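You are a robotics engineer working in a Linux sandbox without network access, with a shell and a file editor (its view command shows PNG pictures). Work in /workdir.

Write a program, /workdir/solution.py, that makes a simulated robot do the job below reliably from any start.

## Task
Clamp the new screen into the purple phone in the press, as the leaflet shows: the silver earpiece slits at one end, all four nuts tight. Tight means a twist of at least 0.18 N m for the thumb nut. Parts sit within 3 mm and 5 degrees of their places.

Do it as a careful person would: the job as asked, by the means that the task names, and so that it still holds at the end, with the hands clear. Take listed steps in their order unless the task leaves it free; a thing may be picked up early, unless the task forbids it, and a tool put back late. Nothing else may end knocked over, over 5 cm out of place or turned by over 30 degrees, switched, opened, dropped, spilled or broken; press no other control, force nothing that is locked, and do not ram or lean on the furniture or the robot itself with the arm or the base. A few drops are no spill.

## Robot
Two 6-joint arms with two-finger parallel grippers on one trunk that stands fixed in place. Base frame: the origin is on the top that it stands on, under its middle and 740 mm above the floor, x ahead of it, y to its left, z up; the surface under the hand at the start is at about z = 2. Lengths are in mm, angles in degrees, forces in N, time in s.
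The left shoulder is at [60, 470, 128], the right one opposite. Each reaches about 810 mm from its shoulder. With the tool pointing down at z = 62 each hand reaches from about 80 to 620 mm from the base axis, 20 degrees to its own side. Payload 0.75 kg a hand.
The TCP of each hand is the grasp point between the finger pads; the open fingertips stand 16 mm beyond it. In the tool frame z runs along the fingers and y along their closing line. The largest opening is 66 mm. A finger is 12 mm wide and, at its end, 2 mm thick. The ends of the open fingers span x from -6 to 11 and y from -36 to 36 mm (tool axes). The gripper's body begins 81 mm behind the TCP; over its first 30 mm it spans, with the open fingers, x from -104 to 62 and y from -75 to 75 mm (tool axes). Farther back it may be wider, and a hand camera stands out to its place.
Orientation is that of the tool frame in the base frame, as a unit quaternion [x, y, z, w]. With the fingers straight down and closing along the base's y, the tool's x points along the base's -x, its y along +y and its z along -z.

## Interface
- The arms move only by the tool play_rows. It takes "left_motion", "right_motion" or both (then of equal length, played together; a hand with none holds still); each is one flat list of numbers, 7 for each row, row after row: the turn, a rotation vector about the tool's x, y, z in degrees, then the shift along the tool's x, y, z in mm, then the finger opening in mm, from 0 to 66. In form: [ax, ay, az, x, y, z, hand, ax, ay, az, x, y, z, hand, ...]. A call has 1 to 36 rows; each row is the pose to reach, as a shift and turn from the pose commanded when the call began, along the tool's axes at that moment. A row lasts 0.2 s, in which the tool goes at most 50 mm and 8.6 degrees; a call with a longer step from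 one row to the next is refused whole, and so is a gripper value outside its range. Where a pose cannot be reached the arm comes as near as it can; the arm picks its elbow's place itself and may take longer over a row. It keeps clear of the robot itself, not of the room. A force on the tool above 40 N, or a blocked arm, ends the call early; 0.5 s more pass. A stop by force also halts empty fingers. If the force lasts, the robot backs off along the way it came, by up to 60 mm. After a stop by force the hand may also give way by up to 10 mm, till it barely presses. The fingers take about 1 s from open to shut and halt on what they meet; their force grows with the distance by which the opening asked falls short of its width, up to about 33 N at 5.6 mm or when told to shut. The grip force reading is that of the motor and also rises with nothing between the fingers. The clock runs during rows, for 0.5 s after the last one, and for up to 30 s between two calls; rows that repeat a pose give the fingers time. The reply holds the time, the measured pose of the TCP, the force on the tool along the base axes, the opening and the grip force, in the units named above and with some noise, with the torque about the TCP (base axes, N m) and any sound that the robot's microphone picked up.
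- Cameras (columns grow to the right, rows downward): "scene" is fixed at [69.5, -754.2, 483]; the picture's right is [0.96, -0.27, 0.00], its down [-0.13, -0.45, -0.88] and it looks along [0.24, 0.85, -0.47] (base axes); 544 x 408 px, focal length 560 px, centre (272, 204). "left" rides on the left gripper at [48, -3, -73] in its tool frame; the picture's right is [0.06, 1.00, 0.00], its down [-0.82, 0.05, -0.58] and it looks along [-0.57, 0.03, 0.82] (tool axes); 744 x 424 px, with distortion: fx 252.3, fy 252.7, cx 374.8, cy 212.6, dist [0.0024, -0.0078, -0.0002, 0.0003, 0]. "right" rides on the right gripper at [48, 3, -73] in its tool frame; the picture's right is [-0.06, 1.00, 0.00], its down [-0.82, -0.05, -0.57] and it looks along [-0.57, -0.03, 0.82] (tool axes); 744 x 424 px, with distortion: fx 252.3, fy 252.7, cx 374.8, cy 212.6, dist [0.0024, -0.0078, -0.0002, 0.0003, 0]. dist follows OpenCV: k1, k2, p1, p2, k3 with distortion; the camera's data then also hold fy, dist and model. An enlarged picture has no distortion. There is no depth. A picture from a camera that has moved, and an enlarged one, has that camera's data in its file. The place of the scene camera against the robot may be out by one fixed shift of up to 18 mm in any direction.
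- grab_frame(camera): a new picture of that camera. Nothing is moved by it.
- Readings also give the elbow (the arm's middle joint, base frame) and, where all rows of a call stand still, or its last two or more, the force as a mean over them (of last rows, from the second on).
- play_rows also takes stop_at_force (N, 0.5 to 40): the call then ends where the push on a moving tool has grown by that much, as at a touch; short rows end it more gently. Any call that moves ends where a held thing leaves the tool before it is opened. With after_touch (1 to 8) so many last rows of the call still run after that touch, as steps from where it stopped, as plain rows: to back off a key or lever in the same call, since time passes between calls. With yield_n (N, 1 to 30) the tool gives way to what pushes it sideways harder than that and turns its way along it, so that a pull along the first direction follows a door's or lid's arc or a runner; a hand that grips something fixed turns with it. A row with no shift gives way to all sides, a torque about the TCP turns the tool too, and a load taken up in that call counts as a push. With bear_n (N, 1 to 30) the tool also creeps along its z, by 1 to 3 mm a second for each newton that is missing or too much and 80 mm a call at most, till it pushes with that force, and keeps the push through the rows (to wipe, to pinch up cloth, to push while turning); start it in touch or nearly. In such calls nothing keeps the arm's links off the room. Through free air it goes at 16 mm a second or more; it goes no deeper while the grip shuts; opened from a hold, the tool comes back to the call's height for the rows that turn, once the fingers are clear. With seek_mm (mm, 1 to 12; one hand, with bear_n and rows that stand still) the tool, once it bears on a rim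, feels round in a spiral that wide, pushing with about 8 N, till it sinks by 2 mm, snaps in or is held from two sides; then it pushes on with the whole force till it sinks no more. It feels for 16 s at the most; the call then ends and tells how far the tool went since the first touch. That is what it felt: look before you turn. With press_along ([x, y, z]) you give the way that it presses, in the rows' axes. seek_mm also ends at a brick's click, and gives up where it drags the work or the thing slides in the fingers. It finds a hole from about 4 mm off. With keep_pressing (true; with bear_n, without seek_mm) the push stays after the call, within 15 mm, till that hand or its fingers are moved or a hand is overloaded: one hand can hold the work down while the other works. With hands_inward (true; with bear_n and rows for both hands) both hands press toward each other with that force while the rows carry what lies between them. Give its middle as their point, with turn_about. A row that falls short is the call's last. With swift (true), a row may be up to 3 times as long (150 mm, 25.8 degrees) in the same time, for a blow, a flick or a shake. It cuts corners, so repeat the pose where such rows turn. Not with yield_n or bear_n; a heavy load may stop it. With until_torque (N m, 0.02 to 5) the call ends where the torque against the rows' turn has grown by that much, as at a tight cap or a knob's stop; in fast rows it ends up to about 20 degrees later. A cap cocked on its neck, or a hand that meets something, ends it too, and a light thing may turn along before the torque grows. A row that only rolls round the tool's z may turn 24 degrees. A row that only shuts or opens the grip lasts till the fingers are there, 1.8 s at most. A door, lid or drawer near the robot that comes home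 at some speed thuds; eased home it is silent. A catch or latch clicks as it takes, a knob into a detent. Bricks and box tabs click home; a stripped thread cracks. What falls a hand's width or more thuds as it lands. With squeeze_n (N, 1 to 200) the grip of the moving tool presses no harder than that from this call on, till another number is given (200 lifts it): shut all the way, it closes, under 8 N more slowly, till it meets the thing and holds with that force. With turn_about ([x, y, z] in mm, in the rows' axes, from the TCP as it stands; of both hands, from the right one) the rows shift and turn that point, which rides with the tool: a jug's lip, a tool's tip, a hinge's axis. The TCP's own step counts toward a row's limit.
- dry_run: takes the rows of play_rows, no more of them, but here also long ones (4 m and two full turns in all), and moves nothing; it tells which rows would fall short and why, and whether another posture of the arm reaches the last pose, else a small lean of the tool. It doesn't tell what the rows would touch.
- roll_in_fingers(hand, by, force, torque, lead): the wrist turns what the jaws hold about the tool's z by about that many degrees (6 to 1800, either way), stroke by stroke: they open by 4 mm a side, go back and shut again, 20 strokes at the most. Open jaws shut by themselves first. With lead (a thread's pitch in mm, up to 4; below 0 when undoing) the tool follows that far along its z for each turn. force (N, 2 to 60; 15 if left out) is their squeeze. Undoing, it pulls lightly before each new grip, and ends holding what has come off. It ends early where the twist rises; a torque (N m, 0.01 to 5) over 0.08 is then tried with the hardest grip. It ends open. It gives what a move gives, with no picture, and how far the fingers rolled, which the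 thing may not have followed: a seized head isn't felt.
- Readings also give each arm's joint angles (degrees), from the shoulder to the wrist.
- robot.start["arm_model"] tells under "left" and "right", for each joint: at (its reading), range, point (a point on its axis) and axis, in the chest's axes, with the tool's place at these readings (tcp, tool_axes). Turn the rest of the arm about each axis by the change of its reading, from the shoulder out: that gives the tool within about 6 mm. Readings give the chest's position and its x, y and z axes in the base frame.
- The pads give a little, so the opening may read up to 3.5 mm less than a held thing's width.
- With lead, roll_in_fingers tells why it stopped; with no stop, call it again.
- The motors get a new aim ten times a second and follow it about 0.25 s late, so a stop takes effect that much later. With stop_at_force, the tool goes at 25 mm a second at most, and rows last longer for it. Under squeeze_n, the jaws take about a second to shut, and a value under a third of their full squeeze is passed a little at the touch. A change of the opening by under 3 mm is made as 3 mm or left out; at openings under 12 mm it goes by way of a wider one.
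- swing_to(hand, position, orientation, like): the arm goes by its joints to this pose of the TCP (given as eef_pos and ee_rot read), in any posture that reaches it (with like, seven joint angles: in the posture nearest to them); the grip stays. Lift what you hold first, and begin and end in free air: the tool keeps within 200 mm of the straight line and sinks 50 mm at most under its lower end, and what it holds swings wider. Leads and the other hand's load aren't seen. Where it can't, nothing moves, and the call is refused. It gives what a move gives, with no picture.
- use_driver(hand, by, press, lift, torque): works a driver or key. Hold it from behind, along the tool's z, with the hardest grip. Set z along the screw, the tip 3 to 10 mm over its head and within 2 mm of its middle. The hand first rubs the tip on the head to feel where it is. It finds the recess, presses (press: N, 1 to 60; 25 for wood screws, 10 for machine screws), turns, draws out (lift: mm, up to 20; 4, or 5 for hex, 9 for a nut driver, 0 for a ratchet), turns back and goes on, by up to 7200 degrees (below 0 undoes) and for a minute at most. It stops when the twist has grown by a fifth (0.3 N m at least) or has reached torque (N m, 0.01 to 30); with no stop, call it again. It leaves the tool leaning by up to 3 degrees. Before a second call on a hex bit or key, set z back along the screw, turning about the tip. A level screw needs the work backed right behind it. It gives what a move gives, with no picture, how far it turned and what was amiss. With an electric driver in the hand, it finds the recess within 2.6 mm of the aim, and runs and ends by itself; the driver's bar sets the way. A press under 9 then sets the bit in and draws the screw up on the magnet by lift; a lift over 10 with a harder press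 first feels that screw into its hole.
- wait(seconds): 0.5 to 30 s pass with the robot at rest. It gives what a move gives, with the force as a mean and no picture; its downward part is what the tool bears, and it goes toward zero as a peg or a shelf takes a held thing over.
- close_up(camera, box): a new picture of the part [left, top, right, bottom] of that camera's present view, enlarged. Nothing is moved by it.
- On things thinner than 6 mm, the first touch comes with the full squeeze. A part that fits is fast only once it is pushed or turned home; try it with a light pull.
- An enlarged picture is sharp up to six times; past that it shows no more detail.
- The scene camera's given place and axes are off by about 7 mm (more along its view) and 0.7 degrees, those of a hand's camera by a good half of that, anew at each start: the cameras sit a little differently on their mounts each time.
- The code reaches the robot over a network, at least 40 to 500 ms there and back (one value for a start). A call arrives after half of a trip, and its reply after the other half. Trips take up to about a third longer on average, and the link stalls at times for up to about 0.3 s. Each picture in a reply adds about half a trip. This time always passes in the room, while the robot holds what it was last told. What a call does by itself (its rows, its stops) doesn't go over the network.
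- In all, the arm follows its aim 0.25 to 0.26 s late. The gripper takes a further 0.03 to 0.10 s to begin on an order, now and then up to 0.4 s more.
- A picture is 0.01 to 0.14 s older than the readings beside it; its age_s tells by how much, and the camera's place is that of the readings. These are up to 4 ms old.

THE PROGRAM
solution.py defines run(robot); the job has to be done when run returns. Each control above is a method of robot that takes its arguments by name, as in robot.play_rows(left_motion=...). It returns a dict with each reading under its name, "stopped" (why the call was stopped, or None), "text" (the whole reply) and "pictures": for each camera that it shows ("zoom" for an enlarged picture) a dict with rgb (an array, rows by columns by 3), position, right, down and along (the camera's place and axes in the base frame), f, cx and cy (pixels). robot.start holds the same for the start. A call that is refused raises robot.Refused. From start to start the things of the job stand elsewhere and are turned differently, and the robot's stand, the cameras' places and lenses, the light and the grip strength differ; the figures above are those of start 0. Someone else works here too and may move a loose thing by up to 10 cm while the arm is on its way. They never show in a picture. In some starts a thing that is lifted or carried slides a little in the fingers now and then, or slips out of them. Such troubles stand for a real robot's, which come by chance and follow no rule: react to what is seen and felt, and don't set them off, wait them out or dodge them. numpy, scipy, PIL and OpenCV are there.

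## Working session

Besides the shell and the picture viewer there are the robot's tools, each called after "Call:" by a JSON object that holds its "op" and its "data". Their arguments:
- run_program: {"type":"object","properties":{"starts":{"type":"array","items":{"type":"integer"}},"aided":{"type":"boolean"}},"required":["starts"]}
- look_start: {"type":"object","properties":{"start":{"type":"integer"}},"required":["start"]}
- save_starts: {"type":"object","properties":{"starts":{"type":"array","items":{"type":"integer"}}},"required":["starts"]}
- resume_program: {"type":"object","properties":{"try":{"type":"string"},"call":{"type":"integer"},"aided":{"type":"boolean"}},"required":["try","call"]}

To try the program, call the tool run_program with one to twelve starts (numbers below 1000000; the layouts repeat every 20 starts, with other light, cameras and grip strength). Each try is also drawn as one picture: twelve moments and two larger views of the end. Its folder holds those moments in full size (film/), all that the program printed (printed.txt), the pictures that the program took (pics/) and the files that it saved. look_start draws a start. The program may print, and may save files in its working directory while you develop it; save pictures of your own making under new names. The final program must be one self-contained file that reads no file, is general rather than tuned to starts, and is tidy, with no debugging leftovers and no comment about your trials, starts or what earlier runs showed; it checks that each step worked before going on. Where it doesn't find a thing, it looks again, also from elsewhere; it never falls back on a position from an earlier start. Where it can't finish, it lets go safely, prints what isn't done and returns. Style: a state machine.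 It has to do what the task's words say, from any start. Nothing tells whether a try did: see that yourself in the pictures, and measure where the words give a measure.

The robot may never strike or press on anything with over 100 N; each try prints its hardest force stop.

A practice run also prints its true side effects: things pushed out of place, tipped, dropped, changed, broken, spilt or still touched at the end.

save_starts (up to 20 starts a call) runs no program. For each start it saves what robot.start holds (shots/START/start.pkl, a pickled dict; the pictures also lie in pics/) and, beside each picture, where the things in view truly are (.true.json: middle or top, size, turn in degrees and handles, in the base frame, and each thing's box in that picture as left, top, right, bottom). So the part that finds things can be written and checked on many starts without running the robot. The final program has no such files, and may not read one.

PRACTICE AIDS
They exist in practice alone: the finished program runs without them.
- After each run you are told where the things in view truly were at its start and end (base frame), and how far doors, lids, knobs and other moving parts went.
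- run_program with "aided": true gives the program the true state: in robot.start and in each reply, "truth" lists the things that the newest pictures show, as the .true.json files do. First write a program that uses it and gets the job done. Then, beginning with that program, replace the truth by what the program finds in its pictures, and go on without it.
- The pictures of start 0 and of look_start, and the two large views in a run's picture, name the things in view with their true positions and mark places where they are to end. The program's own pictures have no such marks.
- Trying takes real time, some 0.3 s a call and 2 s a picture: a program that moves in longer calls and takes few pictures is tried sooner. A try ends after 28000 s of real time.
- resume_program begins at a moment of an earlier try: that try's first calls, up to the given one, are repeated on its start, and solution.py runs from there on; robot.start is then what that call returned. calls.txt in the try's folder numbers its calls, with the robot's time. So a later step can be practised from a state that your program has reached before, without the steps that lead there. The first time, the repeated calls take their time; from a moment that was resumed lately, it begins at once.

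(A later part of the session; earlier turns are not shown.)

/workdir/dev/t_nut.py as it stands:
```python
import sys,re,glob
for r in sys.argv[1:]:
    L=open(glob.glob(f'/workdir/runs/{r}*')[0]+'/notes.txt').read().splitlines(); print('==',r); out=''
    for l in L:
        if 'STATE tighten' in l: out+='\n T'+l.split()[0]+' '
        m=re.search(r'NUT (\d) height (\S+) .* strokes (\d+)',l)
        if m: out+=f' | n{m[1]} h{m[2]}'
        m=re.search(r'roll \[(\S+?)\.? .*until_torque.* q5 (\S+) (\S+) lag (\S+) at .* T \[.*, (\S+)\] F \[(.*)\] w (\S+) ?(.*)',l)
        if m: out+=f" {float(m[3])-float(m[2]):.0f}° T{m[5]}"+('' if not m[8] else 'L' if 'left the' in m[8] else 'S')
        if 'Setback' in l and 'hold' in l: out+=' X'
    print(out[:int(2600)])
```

```bash
cd /workdir && python3 dev/t_nut.py 026_start20 026_start22 026_start24 026_start26 026_start27 026_start28 026_start29 026_start30 026_start31 | cut -c1-400; ls runs/026_start20 runs/026_start22; nproc; free -g
```

```text
== 026_start20
 | n0 h5.52 305° T0.13 | n0 h4.61 302° T0.1 | n0 h3.81 307° T0.1 | n0 h3.02 325° T0.08 | n0 h1.99 307° T0.07 | n0 h1.31 325° T0.1 | n0 h0.25 54° T0.16 | n2 h5.31 301° T0.14 | n2 h4.46 307° T0.1 | n2 h3.55 326° T0.15 | n2 h2.81 307° T0.08 | n2 h1.88 324° T0.13 | n2 h0.97 306° T0.14 | n1 h5.48 326° T0.07 | n1 h4.35 324° T0.08 | n1 h3.45 306° T0.11 | n1 h2.66 325° T0.13 | n1 h1.76 306° T0.17 | n1 h0.
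 T[860  | n0 h0.17 89° T0.07 | n2 h0.62 89° T0.14 | n1 h0.44 89° T0.13 | n3 h0.31 90° T0.08
 T[893  | n0 h-0.09 90° T0.16 | n2 h0.04 90° T0.12 | n1 h0.19 90° T0.11 | n3 h0.16 90° T0.09
 T[928  | n0 h-0.27 90° T0.21 | n2 h-0.14 90° T0.12 | n1 h0.14 90° T0.08 | n3 h-0.18 90° T0.13
 T[962  | n0 h-0.59 28° T-0.24S | n2 h-0.64 68° T-0.22S | n1 h-0.28 89° T0.19 | n3 h-0.18 25° T-0.1S
 T[1001  | n0 h-0.46 12° T-0.17S | n2 h-0.54 3° T-0.12S | n1 h-0.33 80° T-0.26S | n3 h-0.3 25° T-0.21S
 T[1041  | n0 h-0.55 12° T-0.21S | n2 h-0.84 80° T-0.06S X
 T[1062  | n0 h-0.58 15° T-0.17S | n2 h-0.68 89° T0.03L X
 T[1081  | n0 h-0.71 12° T-0.22S | n2 h-0.8 2° T-0.19S | n1 h-0.78 9° T-0.13S | n3 h-0.41 70° T-0.08L X
 T[1119  | n0 h-0.74 10° T-0.13S | n2 h-0.51 3° T-0.1S | n1 h-0.84 2° T-0.13S | n3 h-0.48 38° T-0.22S
 T[1156  | n0 h-0.41 11° T-0.16S | n2 h-0.88 3° T-0.15S | n1 h-0.62 2° T-0.16S | n3 h-0.33 31° T-0.2S
 T[1195  | n0 h-0.75 13° T-0.21S | n2 h-0.59 2° T-0.12S | n1 h-0.7 2° T-0.17S | n3 h-0.55 25° T-0.19S
== 026_start22
 | n0 h5.59 318° T0.03 | n0 h4.7 305° T0.08 | n0 h3.61 325° T0.1 | n0 h2.86 305° T0.14 | n0 h2.02 327° T0.1 | n0 h1.21 305° T0.09 | n2 h5.22 300° T0.1 | n2 h4.72 323° T0.1 | n2 h3.99 307° T0.09 | n2 h3.0 324° T0.14 | n2 h2.23 307° T0.1 | n2 h1.19 324° T0.12 | n1 h5.34 326° T0.12 | n1 h4.44 326° T0.12 | n1 h3.65 305° T0.09 | n1 h2.66 328° T0.11 | n1 h1.75 306° T0.09 | n1 h0.91 289° T0.07 | n3 h5.4 
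 T[850  | n0 h0.53 90° T0.1 | n2 h0.45 90° T0.12 | n1 h0.3 90° T0.09 | n3 h0.44 89° T0.09
 T[885  | n0 h0.37 89° T0.08 | n2 h0.07 90° T0.13 | n1 h-0.02 90° T0.1 | n3 h0.36 89° T0.11
 T[919  | n0 h-0.08 89° T0.13 | n2 h-0.23 89° T0.11 | n1 h-0.06 89° T0.16 | n3 h-0.27 89° T0.09
 T[952  | n0 h-0.36 90° T0.09 | n2 h-0.22 62° T-0.07S | n1 h-0.7 72° T-0.35S | n3 h-0.26 89° T0.04
 T[989  | n0 h-0.48 24° T-0.28S | n2 h-0.56 17° T-0.08S | n1 h-0.57 5° T-0.12S | n3 h-0.16 26° T-0.29S
 T[1024  | n0 h-0.58 24° T-0.27S | n2 h-0.55 3° T-0.08S | n1 h-0.57 3° T-0.07S | n3 h-0.64 24° T-0.3S
== 026_start24
 | n0 h5.66 304° T0.11 | n0 h4.53 300° T0.06 | n0 h3.58 306° T0.12 | n0 h3.01 328° T0.08 | n0 h1.97 306° T0.1 | n0 h1.06 329° T0.11 | n2 h5.36 300° T0.07 | n2 h4.51 306° T0.13 | n2 h3.47 329° T0.12 | n2 h2.52 305° T0.08 | n2 h1.83 329° T0.09 | n2 h0.97 306° T0.1 | n1 h5.3 323° T0.09 | n1 h4.56 306° T0.08 | n1 h3.56 325° T0.08 | n1 h2.57 305° T0.06 | n1 h1.93 328° T0.11 | n1 h0.92 296° T0.13 | n3 h
 T[690  | n0 h0.47 90° T0.09 | n2 h0.16 90° T0.14 | n1 h0.1 90° T0.09 | n3 h0.07 90° T0.15
 T[723  | n0 h0.2 90° T0.15 | n2 h0.03 89° T0.07 | n1 h-0.26 90° T0.13 | n3 h-0.1 89° T0.11
 T[757  | n0 h-0.22 90° T0.1 | n2 h-0.29 89° T0.15 | n1 h-0.21 89° T0.15 | n3 h-0.17 13° T-0.26S
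 T[790  | n0 h-0.43 84° T-0.14S | n2 h-0.27 66° T-0.19S | n1 h-0.55 89° T0.21 | n3 h-0.33 11° T-0.15S
 T[825  | n0 h-0.57 89° T0.33 X
 T[834  | n0 h-0.52 27° T-0.13S | n2 h-0.46 36° T-0.15S | n1 h-0.33 89° T0.19 X
 T[860  | n0 h-0.52 28° T-0.07S | n2 h-0.53 89° T-0.03L X
 T[880  | n0 h-0.67 26° T-0.05S | n2 h-0.46 89° T-0.05L X
 T[898  | n0 h-0.49 26° T-0.06S | n2 h-0.51 5° T-0.13S | n1 h-0.7 28° T-0.09S | n3 h-0.46 10° T-0.08S
 T[934  | n0 h-0.83 27° T-0.08S | n2 h-0.4 76° T-0.09S X
 T[953  | n0 h-0.5 26° T-0.08S | n2 h-0.63 87° T-0.1L X
 T[972  | n0 h-0.63 27° T-0.09S | n2 h-0.47 89° T0.32 X
 T[992  | n0 h-0.54 27° T-0.05S | n2 h-0.55 25° T-0.12S | n1 h-0.65 27° T-0.12S | n3 h-0.51 10° T-0.14S
== 026_start26
 | n0 h5.52 311° T0.11 | n0 h4.56 324° T0.09 | n0 h3.54 306° T0.08 | n0 h2.74 324° T0.07 | n0 h1.96 306° T0.09 | n0 h1.36 324° T0.07 | n0 h0.21 | n2 h5.22 325° T0.1 | n2 h4.47 307° T0.1 | n2 h3.69 326° T0.1 | n2 h2.57 307° T0.08 | n2 h1.78 325° T0.14 | n2 h1.0 307° T0.06 | n1 h5.53 322° T0.09 | n1 h4.38 300° T0.11 | n1 h3.47 306° T0.1 | n1 h2.77 326° T0.11 | n1 h1.83 306° T0.09 | n1 h1.05 324° T0.
 T[870  | n0 h0.34 90° T0.15 | n2 h0.08 90° T0.14 | n1 h0.1 90° T0.17 | n3 h0.33 90° T0.12
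 T[905  | n0 h-0.16 90° T0.11 | n2 h-0.12 90° T0.1 | n1 h0.06 89° T0.14 | n3 h-0.07 89° T0.16
 T[939  | n0 h-0.34 89° T0.09 | n2 h-0.19 89° T0.26 | n1 h-0.34 90° T0.16 | n3 h-0.34 89° T0.09
 T[974  | n0 h-0.56 47° T-0.25S | n2 h-0.3 40° T-0.25S | n1 h-0.57 48° T-0.22S | n3 h-0.63 56° T-0.29S
 T[1015  | n0 h-0.47 25° T-0.34S | n2 h-0.69 16° T-0.26S | n1 h-0.62 27° T-0.24S | n3 h-0.78 11° T-0.34S
 T[1052  | n0 h-0.56 28° T-0.14S | n2 h-0.99 13° T-0.22S | n1 h-0.71 27° T-0.2S | n3 h-0.35 11° T-0.24S
 T[1092  | n0 h-0.63 24° T-0.3S | n2 h-0.59 10° T-0.2S | n1 h-0.64 11° T-0.22S | n3 h-0.54 10° T-0.2S
== 026_start27
 | n0 h5.65 316° T0.1 | n0 h4.85 324° T0.11 | n0 h3.92 308° T0.06 | n0 h3.11 323° T0.14 | n0 h2.24 308° T0.1 | n0 h1.33 322° T0.09 | n0 h0.57 170° T0.13 | n2 h5.74 303° T0.06 | n2 h4.9 306° T0.12 | n2 h4.07 325° T0.12 | n2 h3.14 306° T0.11 | n2 h2.18 325° T0.13 | n2 h1.27 307° T0.08 | n2 h0.55 162° T0.12 | n1 h5.41 301° T0.07 | n1 h4.8 299° T0.1 | n1 h4.07 308° T0.1 | n1 h3.15 324° T0.09 | n1 h2.2
 T[730  | n0 h-0.0 89° T0.24 | n2 h0.27 89° T0.18 | n1 h-0.15 89° T0.25 | n3 h0.19 89° T0.41
 T[763  | n0 h-0.14 89° T-0.09L X
 T[773  | n0 h-0.58 87° T-0.13S X
 T[782  | n0 h-0.25 79° T-0.15S X
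 T[791  | n0 h-0.14 83° T-0.15S X
 T[800  | n0 h-0.26 89° T0.03L X
 T[810  | n0 h-0.28 89° T-0.02L X
 T[819  | n0 h-0.41 74° T-0.03L X
 T[828  | n0 h-0.2 67° T-0.02S X
 T[837  | n0 h-0.5 89° T-0.05L X
 T[846  | n0 h-0.33 30° T-0.08S | n2 h-0.4 88° T0.41 | n1 h-0.35 13° T-0.09S | n3 h-0.2 13° T-0.09S
 T[883  | n0 h-0.29 74° T-0.01L X
 T[893  | n0 h-0.24 90° T0.2 X
 T[901  | n0 h-0.42 89° T0.43 X
 T[909  | n0 h-0.26 89° T0.43 X
 T[918  | n0 h-0.35 77° T-0.03L X
 T[927  | n0 h-0.39 28° T-0.05S | n2 h-0.39 90° T0.02L X
 T[946  | n0 h-0.56 28° T-0.07S | n2 h-0.43 81° T-0.11S X
 T[964  | n0 h-0.3 75° T-0.07L X
 T[974  | n0 h-0.18 89° T-0.02S X
 T[983  | n0 h-0.61 27° T-0.11S | n2 h-0.24 4° T-0.07S | n1 h-0.32 12° T-0.03S | n3 h-0.27 13° T-0.08S
== 026_start28
 | n0 h5.39 312° T0.08 | n0 h4.48 307° T0.07 | n0 h3.53 327° T0.09 | n0 h2.86 306° T0.06 | n0 h1.68 324° T0.07 | n0 h0.97 306° T0.06 | n2 h5.6 326° T0.06 | n2 h4.39 325° T0.09 | n2 h3.82 305° T0.05 | n2 h2.87 324° T0.05 | n2 h1.96 307° T0.08 | n2 h1.01 325° T0.1 | n1 h5.45 324° T0.05 | n1 h4.7 305° T0.05 | n1 h3.83 324° T0.07 | n1 h2.88 305° T0.08 | n1 h2.21 324° T0.09 | n1 h1.19 306° T0.05 | n3 h
 T[955  | n0 h0.06 90° T0.11 | n2 h0.3 90° T0.1 | n1 h0.26 90° T0.06 | n3 h0.45 90° T0.08
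 T[990  | n0 h-0.07 89° T0.09 | n2 h0.04 89° T0.14 | n1 h0.17 89° T0.08 | n3 h0.13 89° T0.13
 T[1024  | n0 h-0.3 89° T0.11 | n2 h-0.3 89° T0.2 | n1 h-0.1 90° T0.06 | n3 h0.11 90° T0.18
 T[1061  | n0 h-0.43 53° T-0.16S | n2 h-0.46 9° T-0.05S | n1 h-0.46 89° T0.31 | n3 h-0.74 24° T-0.03S
 T[1099  | n0 h-0.6 12° T-0.21S | n2 h-0.38 5° T-0.08S | n1 h-0.6 6° T-0.09S | n3 h-0.65 24° T-0.2S
== 026_start29
 | n0 h5.56 303° T0.1 | n0 h4.58 300° T0.1 | n0 h3.87 305° T0.14 | n0 h3.08 328° T0.15 | n0 h2.03 306° T0.1 | n0 h1.1 325° T0.09 | n2 h5.47 325° T0.12 | n2 h4.76 325° T0.1 | n2 h3.62 306° T0.11 | n2 h2.85 325° T0.1 | n2 h1.95 306° T0.1 | n2 h1.17 328° T0.09 | n1 h5.28 322° T0.12 | n1 h4.59 300° T0.08 | n1 h3.85 306° T0.1 | n1 h2.89 325° T0.1 | n1 h2.06 307° T0.1 | n1 h1.26 324° T0.14 | n3 h5.5 308
 T[728  | n0 h0.43 89° T0.12 | n2 h0.02 89° T0.15 | n1 h0.33 90° T0.11 | n3 h0.25 89° T0.09
 T[763  | n0 h0.21 89° T0.14 | n2 h0.02 90° T0.15 | n1 h-0.01 90° T0.07 | n3 h0.07 89° T0.13
 T[797  | n0 h-0.17 89° T0.16 | n2 h-0.36 87° T-0.14S | n1 h0.02 90° T0.17 | n3 h-0.21 90° T0.22
 T[830  | n0 h-0.6 37° T-0.06S | n2 h-0.42 3° T-0.09S | n1 h-0.38 90° T0.04 | n3 h-0.42 46° T-0.21S
 T[866  | n0 h-0.64 13° T-0.27S | n2 h-0.47 88° T-0.09L X
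 T[883  | n0 h-0.66 11° T-0.28S | n2 h-0.44 3° T-0.16S | n1 h-0.69 9° T-0.09S | n3 h-0.63 27° T-0.17S
 T[917  | n0 h-0.46 10° T-0.2S | n2 h-0.38 2° T-0.14S | n1 h-0.68 26° T-0.18S | n3 h-0.31 25° T-0.2S
 T[951  | n0 h-0.55 12° T-0.18S | n2 h-0.35 2° T-0.16S | n1 h-0.54 27° T-0.22S | n3 h-0.67 29° T-0.18S
 T[987  | n0 h-0.58 11° T-0.16S | n2 h-0.35 2° T-0.12S | n1 h-0.53 29° T-0.17S | n3 h-0.38 26° T-0.34S
 T[1021  | n0 h-0.49 12° T-0.26S | n2 h-0.41 3° T-0.16S | n1 h-0.6 29° T-0.18S | n3 h-0.65 27° T-0.2S
 T[1058  | n0 h-0.62 10° T-0.22S | n2 h-0.68 2° T-0.16S | n1 h-0.55 29° T-0.14S | n3 h-0.41 27° T-0.24S
 T[1093  | n0 h-0.53 11° T-0.14S | n2 h-0.5 87° T-0.07L X
 T[1110  | n0 h-0.43 11° T-0.19S | n2 h-0.79 3° T-0.16S | n1 h-0.67 88° T-0.02L X
 T[1138  | n0 h-0.75 11° T-0.16S | n2 h-0.41 1° T-0.13S | n1 h-0.63 3° T-0.16S | n3 h-0.37 26° T-0.22S
== 026_start30
 | n0 h5.51 316° T0.1 | n0 h4.46 299° T0.13 | n0 h3.57 307° T0.1 | n0 h2.89 324° T0.11 | n0 h1.94 307° T0.1 | n0 h0.82 260° T0.11 | n2 h5.26 300° T0.07 | n2 h4.56 299° T0.16 | n2 h3.53 307° T0.1 | n2 h2.82 324° T0.11 | n2 h1.51 307° T0.14 | n2 h0.89 283° T0.07 | n1 h5.08 327° T0.1 | n1 h4.12 324° T0.14 | n1 h3.42 306° T0.11 | n1 h2.39 323° T0.13 | n1 h1.7 306° T0.06 | n1 h0.67 203° T0.14 | n3 h5.6
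 T[784  | n0 h0.36 88° T0.16 | n2 h0.42 89° T0.11 | n1 h0.12 89° T0.14 | n3 h0.22 89° T0.13
 T[819  | n0 h-0.1 89° T0.15 | n2 h0.12 90° T0.19 | n1 h-0.03 90° T0.2 | n3 h-0.03 90° T0.07
 T[855  | n0 h-0.31 89° T0.17 | n2 h-0.27 89° T0.19 | n1 h-0.18 90° T0.18 | n3 h-0.32 89° T0.29
 T[893  | n0 h-0.38 89° T0.18 | n2 h-0.4 89° T0.16 | n1 h-0.31 90° T0.15 | n3 h-0.4 43° T-0.1S
 T[930  | n0 h-0.71 88° T0.46 X
 T[938  | n0 h-0.8 13° T-0.1S | n2 h-0.62 89° T0.37 | n1 h-0.7 73° T-0.1S | n3 h-0.79 90° T0.31 X
 T[975  | n0 h-0.59 12° T-0.01S | n2 h-0.71 38° T-0.1S | n1 h-0.63 90° T0.35 X
 T[1004  | n0 h-0.33 89° T0.38 X
 T[1013  | n0 h-0.53 88° T0.31 X
 T[1021  | n0 h-0.68 90° T0.23 X
 T[1030  | n0 h-0.58 66° T-0.08L X
 T[1040  | n0 h-0.69 11° T-0.06S | n2 h-0.67 12° T-0.13S | n1 h-0.81 89° T0.37 X
 T[1067  | n0 h-0.58 89° T0.29 X
 T[1076  | n0 h-0.84 89° T0.33 X
 T[1084  | n0 h-0.52 12° T-0.05S | n2 h-0.77 71° T0.06L X
 T[1101  | n0 h-0.7 89° T0.32 X
 T[1110  | n0 h-0.45 90° T0.29 X
 T[1118  | n0 h-0.66 85° T-0.1S X
 T[1129  | n0 h-0.67 13° T-0.1S | n2 h-0.82 89° T0.41 X
 T[1145  | n0 h-0.71 71° T-0.08L X
 T[1154  | n0 h-0.59 71° T-0.09L X
 T[1163  | n0 h-0.42 11° T-0.03S | n2 h-0.72 12° T-0.11S | n1 h-1.02 89° T-0.02L X
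 T[1192  | n0 h-0.69 65° T-0.06L X
 T[1201  | n0 h-0.47 49° T-0.02L X
 T[1212  | n0 h-0.56 89° T0.4 X
 T[1221  | n0 h-0.78 13° T-0.08S | n2 h-0.84 89° T0.32 X
 T[1239  | n0 h-0.58 12° T-0.07S | n2 h-0.88 89° T0.38 X
 T[1256  | n0 h-0.65 12° T-0.05S | n2 h-0.76 88° T-0.02S X
 T[1276  | n0 h-0.42 72° T-0.04L X
 T[1286  | n0 h-0.62 11° T-0.02S | n2 h-0.77 12° T-0.03S | n1 h-0.92 89° T0.33 X
 T[1315  | n0 h-0.58 86° T-0.08S X
 T[1325  | n0 h-0.68 85° T-0.13L X
 T[1334  | n0 h-0.73 13° T-0.12S | n2 h-0.87 89° T0.27 X
 T[1350  | n0 h-0.47 89° T0.35 X
 T[1358  | n0 h-0.76 89° T0.18 X
 T[1366  | n0 h-0.69 13° T-0.08S | n2 h-0.83 75° T-0.3S X
 T[1386  | n0 h-0.53 89° T0.31 X
 T[1395  | n0 h-0.72 12° T-0.07S | n2 h-0.73 12° T-0.05S | n1 h-0.91 85° T-0.12S X
 T[1423  | n0 h-0.53 13° T-0.1S | n2 h-0.86 12° T-0.13S | n1 h-1.11 90° T0.35 X
 T[1450 
== 026_start31
 | n0 h5.7 304° T0.14 | n0 h4.69 306° T0.08 | n0 h3.97 324° T0.08 | n0 h3.22 306° T0.07 | n0 h2.12 324° T0.14 | n0 h1.2 306° T0.11 | n2 h5.5 300° T0.13 | n2 h4.74 302° T0.12 | n2 h4.01 307° T0.14 | n2 h3.03 324° T0.08 | n2 h2.3 306° T0.1 | n2 h1.39 325° T0.07 | n2 h0.52 148° T0.1 | n1 h5.77 316° T0.15 | n1 h4.89 300° T0.11 | n1 h3.87 307° T0.07 | n1 h3.23 324° T0.13 | n1 h2.51 307° T0.08 | n1 h1.5
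 T[835  | n0 h0.42 90° T0.09 | n2 h0.09 90° T0.11 | n1 h0.09 89° T0.09 | n3 h0.2 90° T0.13
 T[868  | n0 h0.38 90° T0.09 | n2 h-0.12 89° T0.11 | n1 h0.22 89° T0.15 | n3 h0.09 89° T0.15
 T[902  | n0 h-0.03 90° T0.14 | n2 h-0.52 63° T-0.24S | n1 h-0.26 89° T0.34 | n3 h-0.34 90° T0.31
 T[936  | n0 h-0.36 57° T-0.29S | n2 h-0.5 28° T-0.16S | n1 h-0.35 24° T-0.17S | n3 h-0.57 55° T-0.2S
 T[975  | n0 h-0.57 22° T-0.21S | n2 h-0.42 28° T-0.19S | n1 h-0.34 24° T-0.22S | n3 h-0.74 14° T-0.21S
 T[1016  | n0 h-0.34 6° T-0.03S | n2 h-0.63 25° T-0.14S | n1 h-0.28 26° T-0.16S | n3 h-0.68 12° T-0.25S
 T[1054  | n0 h-0.51 2° T-0.05S | n2 h-0.43 25° T-0.17S | n1 h-0.38 26° T-0.18S | n3 h-0.38 2° T-0.03S
 T[1087  | n0 h-0.43 4° T-0.09S | n2 h-0.49 26° T-0.17S | n1 h-0.44 25° T-0.17S | n3 h-0.7 2° T-0.06S
 T[1124  | n0 h-0.43 2° T-0.03S | n2 h-0.5 27° T-0.16S | n1 h-0.26 25° T-0.16S | n3 h-0.67 2° T-0.08S
 T[1160  | n0 h-0.05 2° T-0.07S | n2 h-0.53 26° T-0.12S | n1 h-0.5 26° T-0.14S | n3 h-0.7 2° T-0.04S
 T[1197  | n0 h-0.27 2° T-0.05S | n2 h-0.51 27° T-0.19S | n1 h-0.44 26° T-0.13S | n3 h-0.62 4° T-0.06S
 T[1233  | n0 h-0.5 4° T-0.09S | n2 h-0.53 25° T-0.15S | n1 h-0.3 27° T-0.16S | n3 h-0.58 4° T-0.09S
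runs/026_start20:
calls.txt
dev.pkl
film
film.png
notes.txt
pics
printed.txt
solution.py

runs/026_start22:
calls.txt
dev.pkl
film
film.png
notes.txt
pics
printed.txt
solution.py
2
               total        used        free      shared  buff/cache   available
Mem:               3           0           3           0           0           3
Swap:              0           0           0
```

```bash
cd /workdir && awk '/^\[[0-9]+ (91[7-9]|9[2-8][0-9])\]/' runs/026_start29/notes.txt | grep -v "PRESS\|  press\|move r\|move l" | cut -c1-230 | head -60
```

```text
[618 922]   roll [326.  22.] {'dip': 0.7, 'until_torque': 0.12} q5 -161.0 164.4 lag 0.52 at [203.6  -3.9  60.8] T [-0.14, -0.01, 0.1] F [-0.7, 3.6, 0.3] w 23.4 
[619 922]   fingers (38.0,) {} w 38.2 grip 0.1
[620 926]   roll [-300] {} q5 165.0 -134.7 lag -1.01 at [203.4  -3.8  61.1] T [0.07, -0.04, -0.11] F [1.2, 0.8, -1.4] w 38.2 
[620 926] STATE run_down
[621 926]   locate thumb nut q0.98 n106 [203.38  -4.51  63.12] gap [  0.14   0.02 -18.88  -0.13   0.09  -1.14] tilt 0.1
[622 928]   hover 1 miss [ 0.13 -0.01 -0.08 -0.22  0.02 -0.27] trim [ 0.06  0.3  -0.15  0.03  0.02 -0.15] F [-0.1, -1.7, 2.2]
[622 928]   NUT 2 height 3.62 press [249.33  27.1 ] strokes 2 round 0
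[623 928]   fingers (0,) {'squeeze_n': 20} w 24.1 grip 11.7
[624 934]   roll [307.  22.] {'dip': 0.7, 'until_torque': 0.12} q5 -142.0 164.3 lag 0.56 at [203.6  -3.6  58.3] T [0.09, 0.09, 0.11] F [0.7, -3.2, -0.6] w 23.4 
[625 935]   fingers (38.0,) {} w 38.2 grip 0.0
[626 939]   roll [-300] {} q5 164.0 -135.4 lag -0.41 at [204.4  -5.4  58.5] T [-0.05, 0.0, -0.08] F [1.7, -3.6, 0.6] w 38.2 
[626 939] STATE run_down
[627 939]   locate thumb nut q0.98 n106 [203.54  -4.83  62.35] gap [ 0.15  0.02 -0.25  0.16 -0.32 -0.77] tilt 0.2
[628 941]   hover 1 miss [ 0.02  0.06 -0.11  0.24  0.27 -0.51] trim [ 0.01  0.28 -0.21  0.07  0.05 -0.3 ] F [-1.1, 0.0, 3.0]
[628 941]   NUT 2 height 2.85 press [249.49  26.78] strokes 3 round 0
[629 942]   fingers (0,) {'squeeze_n': 20} w 23.4 grip 16.7
[630 948]   roll [326.  22.] {'dip': 0.7, 'until_torque': 0.12} q5 -161.0 164.0 lag 0.86 at [203.5  -3.9  57.7] T [0.04, 0.11, 0.1] F [0.7, -0.7, -0.1] w 23.4 
[631 949]   fingers (38.0,) {} w 38.2 grip 0.1
[632 952]   roll [-300] {} q5 165.0 -135.0 lag -1.1 at [203.4  -4.1  58.4] T [0.05, -0.05, -0.09] F [-0.4, -1.0, -0.8] w 38.2 
[632 952] STATE run_down
[633 952]   locate thumb nut q0.98 n106 [203.3   -4.44  61.45] gap [ 0.26  0.01 11.3  -0.24  0.39 -0.9 ] tilt 0.3
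[634 954]   hover 1 miss [ 0.04 -0.04 -0.06 -0.02 -0.48 -0.41] trim [ 0.04  0.18 -0.09  0.03  0.03 -0.3 ] F [0.0, -2.3, 3.0]
[634 954]   NUT 2 height 1.95 press [249.25  27.17] strokes 4 round 0
[635 955]   fingers (0,) {'squeeze_n': 20} w 24.1 grip 11.4
[636 960]   roll [307.  22.] {'dip': 0.7, 'until_torque': 0.12} q5 -142.0 164.4 lag 0.49 at [204.2  -4.5  56.4] T [-0.07, -0.1, 0.1] F [-0.6, 2.3, 0.0] w 23.4 
[637 961]   fingers (38.0,) {} w 38.5 grip 0.0
[638 965]   roll [-300] {} q5 164.0 -135.2 lag -0.49 at [204.1  -5.2  56.7] T [-0.05, 0.02, -0.08] F [-0.1, 1.1, -0.6] w 38.5 
[638 965] STATE run_down
[639 965]   locate thumb nut q0.98 n108 [203.34  -4.55  60.67] gap [ 0.16 -0.01  2.68  0.05 -0.11 -0.78] tilt 0.2
[640 968]   hover 1 miss [-0.19  0.01  0.16 -0.26  0.14  0.57] trim [ 0.03  0.34 -0.29  0.09  0.2  -0.2 ] F [0.0, -1.6, 2.4]
[640 968]   NUT 2 height 1.17 press [249.3   27.06] strokes 5 round 0
[641 969]   fingers (0,) {'squeeze_n': 20} w 23.8 grip 18.0
[642 974]   roll [329.  22.] {'dip': 0.7, 'until_torque': 0.12} q5 -164.0 164.2 lag 0.76 at [204.1  -4.8  57. ] T [-0.13, -0.08, 0.09] F [-2.2, 5.8, 0.3] w 23.4 
[643 975]   fingers (38.0,) {} w 38.2 grip 0.0
[644 978]   roll [-300] {} q5 164.0 -135.0 lag -0.91 at [204.6  -5.5  57.5] T [0.04, 0.06, -0.09] F [0.1, -4.5, -0.3] w 38.2 
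[644 978] STATE run_down
[646 981]   locate thumb nut q0.97 n110 [203.58  59.41  64.78] gap [ 0.33  0.36 -0.13 -0.34  0.52  0.18] tilt 0.5
[647 983]   hover 1 miss [ 0.27  0.05  0.36  0.7  -0.01 -1.03] trim [ 0.02  0.12 -0.1   0.04  0.02  0.08] F [-0.2, -0.9, 2.8]
[647 983]   NUT 1 height 5.28 press [248.96  27.58] strokes 0 round 0
[648 984]   fingers (0,) {'squeeze_n': 20} w 24.8 grip 17.2
[649 989]   roll [323.  22.] {'dip': 0.7, 'until_torque': 0.12} q5 -158.0 163.8 lag 0.91 at [203.9  59.8  59.9] T [0.0, -0.03, 0.12] F [0.3, -0.4, 0.7] w 24.8 
```

```bash
cd /workdir && awk -F'[][ ]' '$2>=917 && $2<=987' runs/026_start29/notes.txt | grep -v "PRESS\|  press\|move r\|move l\|hover" | sed 's/thumb nut//; s/{.dip.*}//' | cut -c1-170 | head -52
```

```text
[917 1475]   roll [-30] {} q5 -116.0 -145.6 lag -0.65 at [299.6  -8.   56.8] T [-0.08, 0.02, -0.07] F [-1.7, 3.1, -0.3] w 38.2 
[917 1475] STATE tighten
[919 1478]   locate  q0.98 n111 [297.69  57.62  59.04] gap [ 0.23 -0.03  5.71 -3.19 -0.24  0.21] tilt 0.2
[920 1480]   NUT 0 height -0.46 press [251.49  26.09] strokes 0 round 7
[922 1481]   fingers (0,) {'squeeze_n': 200} w 23.8 grip 30.9
[923 1482] ODD play_rows {'stopped': 'stopped in row 5 (left hand): the torque grew by the amount asked; the commanded pose is now the measured one', 'stopped in row 5 (l
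[923 1482]   roll [90  5]  q5 -154.0 -143.6 lag None at [297.8  58.5  53.9] T [-0.16, -0.03, -0.2] F [-2.0, 4.0, 0.3] w 23.0 stopped in row 5 (left hand): the torque grew
[924 1484]   fingers (38.0,) {} w 38.2 grip 0.0
[927 1487]   locate  q1.00 n108 [207.8   -9.84  59.12] gap [ 0.27  0.24  9.32  2.27 -4.32  0.06] tilt 0.4
[928 1489]   NUT 2 height -0.38 press [253.76  21.77] strokes 0 round 7
[930 1490]   fingers (0,) {'squeeze_n': 200} w 23.4 grip 31.0
[931 1491] ODD play_rows {'stopped': 'stopped in row 4 (left hand): the torque grew by the amount asked; the commanded pose is now the measured one', 'stopped in row 4 (l
[931 1491]   roll [90  5]  q5 -140.0 -137.5 lag None at [207.3 -11.9  56.1] T [0.1, 0.09, -0.14] F [0.2, 0.1, -0.8] w 23.4 stopped in row 4 (left hand): the torque grew b
[932 1492]   fingers (38.0,) {} w 38.5 grip 0.1
[935 1496]   locate  q1.00 n113 [205.6   54.03  58.82] gap [ 0.32  0.23  6.04 -2.79  0.43  0.02] tilt 0.4
[936 1498]   NUT 1 height -0.68 press [250.97  22.21] strokes 0 round 7
[938 1499]   fingers (0,) {'squeeze_n': 200} w 24.8 grip 30.9
[939 1502] ODD play_rows {'stopped': 'stopped in row 8 (left hand): the torque grew by the amount asked; the commanded pose is now the measured one', 'stopped in row 8 (l
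[939 1502]   roll [90  5]  q5 -164.0 -137.6 lag None at [205.5  53.2  54.5] T [0.12, -0.01, -0.18] F [1.0, -0.5, 0.1] w 23.0 stopped in row 8 (left hand): the torque grew
[940 1503]   fingers (38.0,) {} w 38.2 grip 0.1
[943 1507]   locate  q0.99 n107 [299.96  -6.36  59.19] gap [ 0.25 -0.16 20.76  3.76  4.02  0.31] tilt 0.3
[945 1510]   NUT 3 height -0.31 press [254.72  26.23] strokes 0 round 7
[947 1512]   fingers (0,) {'squeeze_n': 200} w 24.8 grip 30.9
[948 1515] ODD play_rows {'stopped': 'stopped in row 7 (left hand): the torque grew by the amount asked; the commanded pose is now the measured one', 'stopped in row 7 (l
[948 1515]   roll [90  5]  q5 -142.0 -116.6 lag None at [299.2  -7.8  54.5] T [0.12, 0.09, -0.2] F [2.5, -4.8, 2.4] w 23.0 stopped in row 7 (left hand): the torque grew b
[949 1516]   fingers (38.0,) {} w 38.2 grip 0.1
[951 1518]   roll [-30] {} q5 -117.0 -146.2 lag -0.65 at [299.1  -7.8  55.2] T [-0.07, -0.03, -0.08] F [-4.5, 7.0, -0.8] w 38.2 
[951 1518] STATE tighten
[953 1521]   locate  q0.98 n111 [297.74  57.39  58.95] gap [ 0.25 -0.06  4.64 -3.19 -0.37 -0.09] tilt 0.3
[955 1524]   NUT 0 height -0.55 press [251.54  25.86] strokes 0 round 8
[957 1525]   fingers (0,) {'squeeze_n': 200} w 23.8 grip 31.2
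[958 1526] ODD play_rows {'stopped': 'stopped in row 5 (left hand): the torque grew by the amount asked; the commanded pose is now the measured one', 'stopped in row 5 (l
[958 1526]   roll [90  5]  q5 -153.0 -141.2 lag None at [298.2  57.5  55.9] T [-0.13, -0.01, -0.18] F [-2.0, 4.1, 0.5] w 23.0 stopped in row 5 (left hand): the torque gre
[959 1527]   fingers (38.0,) {} w 38.2 grip 0.1
[962 1531]   locate  q0.99 n107 [207.84  -9.83  59.15] gap [ 0.19  0.26  8.23  2.26 -4.08  0.03] tilt 0.3
[965 1536]   NUT 2 height -0.35 press [253.8   21.78] strokes 0 round 8
[967 1538]   fingers (0,) {'squeeze_n': 200} w 23.4 grip 31.2
[968 1539] ODD play_rows {'stopped': 'stopped in row 4 (left hand): the torque grew by the amount asked; the commanded pose is now the measured one', 'stopped in row 4 (l
[968 1539]   roll [90  5]  q5 -139.0 -136.9 lag None at [207.2 -11.9  55.2] T [0.1, 0.09, -0.16] F [1.0, -1.5, 0.1] w 23.4 stopped in row 4 (left hand): the torque grew b
[969 1540]   fingers (38.0,) {} w 38.5 grip 0.1
[972 1544]   locate  q0.98 n106 [205.6   54.08  58.96] gap [ 0.28  0.26  5.71 -2.83  0.48  0.13] tilt 0.4
[973 1545]   NUT 1 height -0.54 press [250.97  22.26] strokes 0 round 8
[975 1546]   fingers (0,) {'squeeze_n': 200} w 24.8 grip 31.4
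[976 1549] ODD play_rows {'stopped': 'stopped in row 8 (left hand): the torque grew by the amount asked; the commanded pose is now the measured one', 'stopped in row 8 (l
[976 1549]   roll [90  5]  q5 -164.0 -137.4 lag None at [205.1  52.2  54.9] T [0.15, 0.0, -0.22] F [-0.1, -1.8, 1.1] w 23.0 stopped in row 8 (left hand): the torque grew 
[977 1550]   fingers (38.0,) {} w 38.2 grip 0.1
[980 1554]   locate  q0.99 n107 [299.94  -6.52  58.83] gap [ 0.12 -0.03 -8.8   3.73  3.81 -0.36] tilt 0.1
[981 1556]   NUT 3 height -0.67 press [254.7   26.07] strokes 0 round 8
[983 1557]   fingers (0,) {'squeeze_n': 200} w 24.8 grip 31.1
[984 1560] ODD play_rows {'stopped': 'stopped in row 8 (left hand): the torque grew by the amount asked; the commanded pose is now the measured one', 'stopped in row 8 (l
[984 1560]   roll [90  5]  q5 -143.0 -113.7 lag None at [297.9  -9.6  56.6] T [0.16, 0.09, -0.18] F [2.6, -3.9, 2.2] w 23.0 stopped in row 8 (left hand): the torque grew 
[985 1561]   fingers (38.0,) {} w 38.2 grip 0.1
```

```bash
cd /workdir/dev && cat t_text.py; python3 t_text.py 026_start29 923 932 940 949 | cut -c1-900
```

```text
import sys,glob,pickle
D=pickle.load(open(glob.glob(f'/workdir/runs/{sys.argv[1]}*')[0]+'/dev.pkl','rb'))
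for c,n,k,r in D['log']:
    if str(c) in sys.argv[2:]:
        print('==',c,n,{a:(b if not isinstance(b,list) or len(b)<9 else len(b)//7) for a,b in k.items()}); print('\n'.join(l for l in r['text'].splitlines() if not l.startswith(('left','chest'))))
== 923 play_rows {'left_motion': 20, 'until_torque': 0.22}
t: 1482.1
right_eef_pos: [359.7, -464.8, 257.2]
right_ee_rot: [0.008, 0.999, 0.031, 0.004]
right_force: [0.2, 0.5, -0.1]
right_wrist_torque: [0.01, -0.03, 0.01]
right_grip_width: 33.5
right_grasp_force: 0.0
right_joint angles: [-1.4, -11.4, 0.0, 97.0, 3.6, 94.0, -0.3]
right_elbow: [59.0, -469.9, 434.0]
stopped in row 5 (left hand): the torque grew by the amount asked; the commanded pose is now the measured one
== 932 play_rows {'left_motion': [0, 0, 0, 0, 0, 0, 38.0]}
t: 1492.2
right_eef_pos: [359.7, -464.8, 257.2]
right_ee_rot: [0.008, 0.999, 0.031, 0.004]
right_force: [-0.1, -0.7, -0.1]
right_mean force: [-0.13, 0.24, 0.0]
right_wrist_torque: [-0.01, 0.03, 0.0]
right_grip_width: 33.5
right_grasp_force: 0.1
right_joint angles: [-1.4, -11.4, 0.0, 97.0, 3.6, 94.0, -0.3]
right_elbow: [59.0, -469.9, 434.0]
== 940 play_rows {'left_motion': [0, 0, 0, 0, 0, 0, 38.0]}
t: 1502.7
right_eef_pos: [359.7, -464.8, 257.2]
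right_ee_rot: [0.008, 0.999, 0.031, 0.004]
right_force: [-0.9, 0.7, 0.1]
right_mean force: [0.14, -0.26, 0.06]
right_wrist_torque: [-0.01, 0.02, 0.01]
right_grip_width: 33.5
right_grasp_force: 0.1
right_joint angles: [-1.4, -11.4, 0.0, 97.0, 3.6, 94.0, -0.3]
right_elbow: [59.0, -469.9, 434.0]
== 949 play_rows {'left_motion': [0, 0, 0, 0, 0, 0, 38.0]}
t: 1515.7
right_eef_pos: [359.7, -464.8, 257.2]
right_ee_rot: [0.008, 0.999, 0.031, 0.004]
right_force: [-0.3, -0.2, 0.3]
right_mean force: [-0.22, 0.02, 0.13]
right_wrist_torque: [0.0, -0.01, 0.01]
right_grip_width: 33.5
right_grasp_force: 0.1
right_joint angles: [-1.4, -11.4, 0.0, 97.0, 3.6, 94.0, -0.3]
right_elbow: [59.0, -469.9, 434.0]
```

```bash
cd /workdir && for s in 20 22 28; do echo == $s; awk '/STATE approach top pad/{p=1} /STATE approach pressure/{p=0} p' runs/026_start$s/notes.txt | grep "approach\|MIS\|locate\|STATE \(align\|rel\)" | sed 's/top pad//' | cut -c1-150 | head -28; done
```

```text
== 20
[273 399] STATE approach  right place 0 cost 2.4 lean 0 hand yaw 91
[276 408]   locate  q1.00 n108 [ 422.65 -241.28    1.85] gap [-0.47 -0.26  0.1   0.05 -0.01  0.11] tilt 0.1
[278 409]   locate  q0.99 n95 [ 422.78 -241.25    1.99] gap [ 0.08 -0.02 -0.03  0.13  0.03  0.14] tilt 0.1
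[283 421] STATE align
[284 421]   locate  q0.86 n80 [248.72  37.14  48.85] gap [ 0.25 -0.32  0.21  0.16  3.25 -2.3 ] tilt 0.3
[290 427]   locate  q0.84 n79 [249.84  34.06  41.52] gap [-0.05  0.04 -0.    0.    0.17 -0.03] tilt 0.3
[295 434]   MIS insert  [ 0.37 -1.45  0.37  0.01] [-0.07  0.37 -1.45]
[295 434] STATE release
[298 436]   locate  q0.96 n110 [249.35  31.15  30.96] gap [ 0.08 -0.36  0.02 -0.06 -2.34 -0.54] tilt 0.1
[299 436]   MIS inspect  [ 2.57 -0.27  0.15  0.03] [-0.31 -2.56 -0.27]
[299 436] STATE approach  left place 0 cost 2.3 lean 0 hand yaw -89
[302 447]   locate  q0.96 n109 [249.79  31.33  31.12] gap [-0.36 -0.11  0.07  0.44  0.18  0.16] tilt 0.3
[304 448]   locate  q0.99 n94 [250.02  31.88  32.02] gap [ 0.86  0.4  -0.34  0.23  0.55  0.9 ] tilt 0.7
[309 456] STATE align
[310 456]   locate  q0.83 n82 [251.09  30.11  49.77] gap [ 0.06  0.25  0.09  0.18 -2.83 -2.84] tilt 0.3
[313 458]   locate  q0.80 n82 [249.5   34.47  37.62] gap [ 0.12 -0.09 -0.    0.02 -0.45 -0.07] tilt 0.0
[321 470]   MIS insert  [ 0.65 -2.08  0.07  0.03] [ 0.25 -0.6  -2.08]
[321 470] STATE release
[324 473]   locate  q0.96 n110 [249.67  37.37  31.5 ] gap [-0.27 -0.05  0.19 -0.52  3.48  2.62] tilt 0.4
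[325 473]   MIS inspect  [2.69 0.07 0.33 0.09] [-0.05  2.69  0.07]
[325 473] STATE approach  left place 0 cost 2.3 lean 0 hand yaw -89
[327 475]   locate  q0.96 n105 [249.93  36.99  31.3 ] gap [ 0.02 -0.09 -0.06  0.26 -0.37 -0.19] tilt 0.4
[329 477]   locate  q0.97 n93 [249.83  37.    32.12] gap [ 1.07  0.29 -0.22 -0.1   0.01  0.82] tilt 0.7
[334 485] STATE align
[335 485]   locate  q0.79 n81 [251.41  32.34  47.35] gap [ 0.06  0.13  0.31  0.23 -3.46 -3.18] tilt 0.2
[338 487]   locate  q0.78 n80 [250.61  34.66  38.41] gap [ 0.06 -0.08  0.   -0.01 -0.37 -0.05] tilt 0.3
[346 498]   MIS insert  [ 0.66 -2.07  0.1   0.03] [ 0.63 -0.18 -2.07]
[346 498] STATE release
== 22
[246 358] STATE approach  right place 0 cost 2.4 lean 0 hand yaw 90
[248 363]   locate  q1.00 n95 [ 372.1  -185.25    2.02] gap [ 0.39  0.12 -0.    0.76  0.73  0.28] tilt 0.2
[250 365]   locate  q1.00 n93 [ 372.13 -185.2     2.2 ] gap [-0.05  0.01  0.06  0.04  0.05  0.17] tilt 0.2
[256 377] STATE align
[257 377]   locate  q0.96 n82 [252.51  32.98  50.14] gap [ 0.22  0.01  0.05  0.14  2.84 -1.97] tilt 0.2
[261 381]   locate  q0.95 n82 [253.25  29.66  38.16] gap [-0.03  0.08  0.01  0.01  0.26 -0.02] tilt 0.0
[266 388]   MIS insert  [ 0.27 -1.11  0.08  0.14] [-0.05 -0.27 -1.11]
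[266 388] STATE release
[269 391]   locate  q0.95 n91 [254.28  26.22  33.07] gap [-0.    0.02  0.2   0.63 -3.32  2.48] tilt 0.1
[270 391]   MIS inspect  [4.02 1.43 0.15 0.25] [ 0.14 -4.02  1.43]
[270 391] STATE approach  right place 0 cost 2.2 lean 0 hand yaw 90
[272 394]   locate  q0.93 n90 [254.26  25.69  33.22] gap [ 0.12  0.12 -0.04 -0.03 -0.53  0.15] tilt 0.2
[274 396]   locate  q0.99 n94 [254.13  26.88  32.26] gap [ 0.17 -0.22 -0.06 -0.13  1.18 -0.96] tilt 0.2
[279 405] STATE align
[280 405]   locate  q0.96 n82 [255.75  32.54  49.44] gap [-0.15  0.09  0.21  0.15  2.57 -2.69] tilt 0.2
[284 408]   locate  q0.96 n82 [254.33  30.82  39.64] gap [-0.09  0.04 -0.01  0.01  0.35 -0.09] tilt 0.3
[290 417]   MIS insert  [ 0.47 -0.71  0.13  0.09] [ 0.2   0.43 -0.71]
[290 417] STATE release
[293 420]   locate  q0.89 n102 [254.18  27.92  32.37] gap [-0.72 -0.04  0.14  0.97 -1.25  1.71] tilt 1.2
[294 420]   MIS inspect  [2.39 1.05 1.15 0.12] [ 0.17 -2.38  1.05]
[294 420] STATE approach  right place 0 cost 2.2 lean 0 hand yaw 90
[296 423]   locate  q0.97 n91 [254.28  26.88  33.17] gap [ 0.95  0.12 -0.06  0.11 -1.04  0.8 ] tilt 0.4
[298 424]   locate  q0.99 n92 [254.02  27.38  32.14] gap [ 0.09 -0.18  0.05 -0.26  0.5  -1.02] tilt 0.2
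[303 433] STATE align
[304 433]   locate  q0.95 n80 [256.09  34.03  49.35] gap [ 0.08 -0.04  0.11  0.16  3.62 -2.83] tilt 0.4
[307 435]   locate  q0.94 n80 [254.37  30.83  38.89] gap [-0.08  0.06  0.   -0.01  0.4  -0.05] tilt 0.4
[311 440]   MIS insert  [0.07 0.41 0.46 0.02] [-0.06  0.03  0.41]
[311 440] STATE release
== 28
[287 433] STATE approach  right place 0 cost 3.9 lean 0 hand yaw 90
[290 444]   locate  q1.00 n105 [ 355.3  -225.06    2.06] gap [-0.14 -0.05 -0.09  0.14 -0.03  0.53] tilt 0.1
[292 446]   locate  q1.00 n104 [ 355.62 -224.8     2.31] gap [ 0.04  0.07 -0.01  0.32  0.26  0.25] tilt 0.1
[297 456] STATE align
[298 456]   locate  q0.79 n82 [254.49  33.38  51.44] gap [ 0.33  0.02 -0.05  0.3   3.3  -2.28] tilt 0.4
[301 459]   locate  q0.76 n78 [255.24  31.68  40.15] gap [-0.03  0.56  0.02 -0.01  0.95  0.06] tilt 0.6
[306 466]   MIS insert  [ 0.34 -1.52  0.16  0.04] [-0.33  0.08 -1.52]
[306 466] STATE release
[309 470]   locate  q0.99 n103 [254.4   27.02  32.15] gap [-0.43  0.12 -0.05 -0.57 -4.54  2.03] tilt 0.1
[310 470]   MIS inspect  [ 3.64 -0.23  0.13  0.07] [-0.82 -3.55 -0.23]
[310 470] STATE approach  left place 0 cost 2.3 lean 0 hand yaw -90
[313 481]   locate  q1.00 n114 [254.21  27.53  31.58] gap [ 0.34  0.02  0.11 -0.2   0.51 -0.57] tilt 0.3
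[315 483]   locate  q1.00 n114 [254.51  26.34  31.41] gap [-0.37 -0.01 -0.07  0.3  -1.18 -0.17] tilt 0.1
[320 491] STATE align
[321 491]   locate  q0.82 n83 [254.88  27.07  49.54] gap [-0.22  0.14 -0.11  0.32 -2.38 -2.03] tilt 0.3
[324 494]   locate  q0.80 n82 [255.08  29.74  37.68] gap [ 0.32 -0.1  -0.01 -0.03 -1.05 -0.26] tilt 0.7
[332 506]   MIS insert  [ 1.04 -0.02  0.25  0.01] [-1.04 -0.01 -0.01]
[332 506] STATE release
[335 510]   locate  q1.00 n114 [253.7   33.74  31.56] gap [ 0.08 -0.53 -0.06  0.27  2.65  0.73] tilt 0.4
[336 510]   MIS inspect  [3.81 0.1  0.52 0.09] [-1.34  3.57  0.1 ]
[336 510] STATE approach  left place 0 cost 2.3 lean 0 hand yaw -90
[338 512]   locate  q1.00 n114 [253.66  33.76  31.38] gap [-0.04  0.1  -0.07 -0.04  0.02 -0.18] tilt 0.3
[340 514]   locate  q0.99 n95 [253.65  33.72  31.53] gap [-0.04 -0.    0.01 -0.01 -0.04  0.14] tilt 0.3
[348 528] STATE align
[349 528]   locate  q0.79 n81 [254.91  27.37  50.09] gap [-0.2   0.25 -0.02  0.29 -3.56 -2.29] tilt 0.7
[353 532]   locate  q0.78 n81 [254.63  27.64  38.74] gap [ 0.28  0.1   0.07  0.03 -1.71 -0.11] tilt 0.1
[359 542]   MIS insert  [ 0.15 -2.11  0.11  0.18] [-0.15  0.03 -2.11]
[359 542] STATE release
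```

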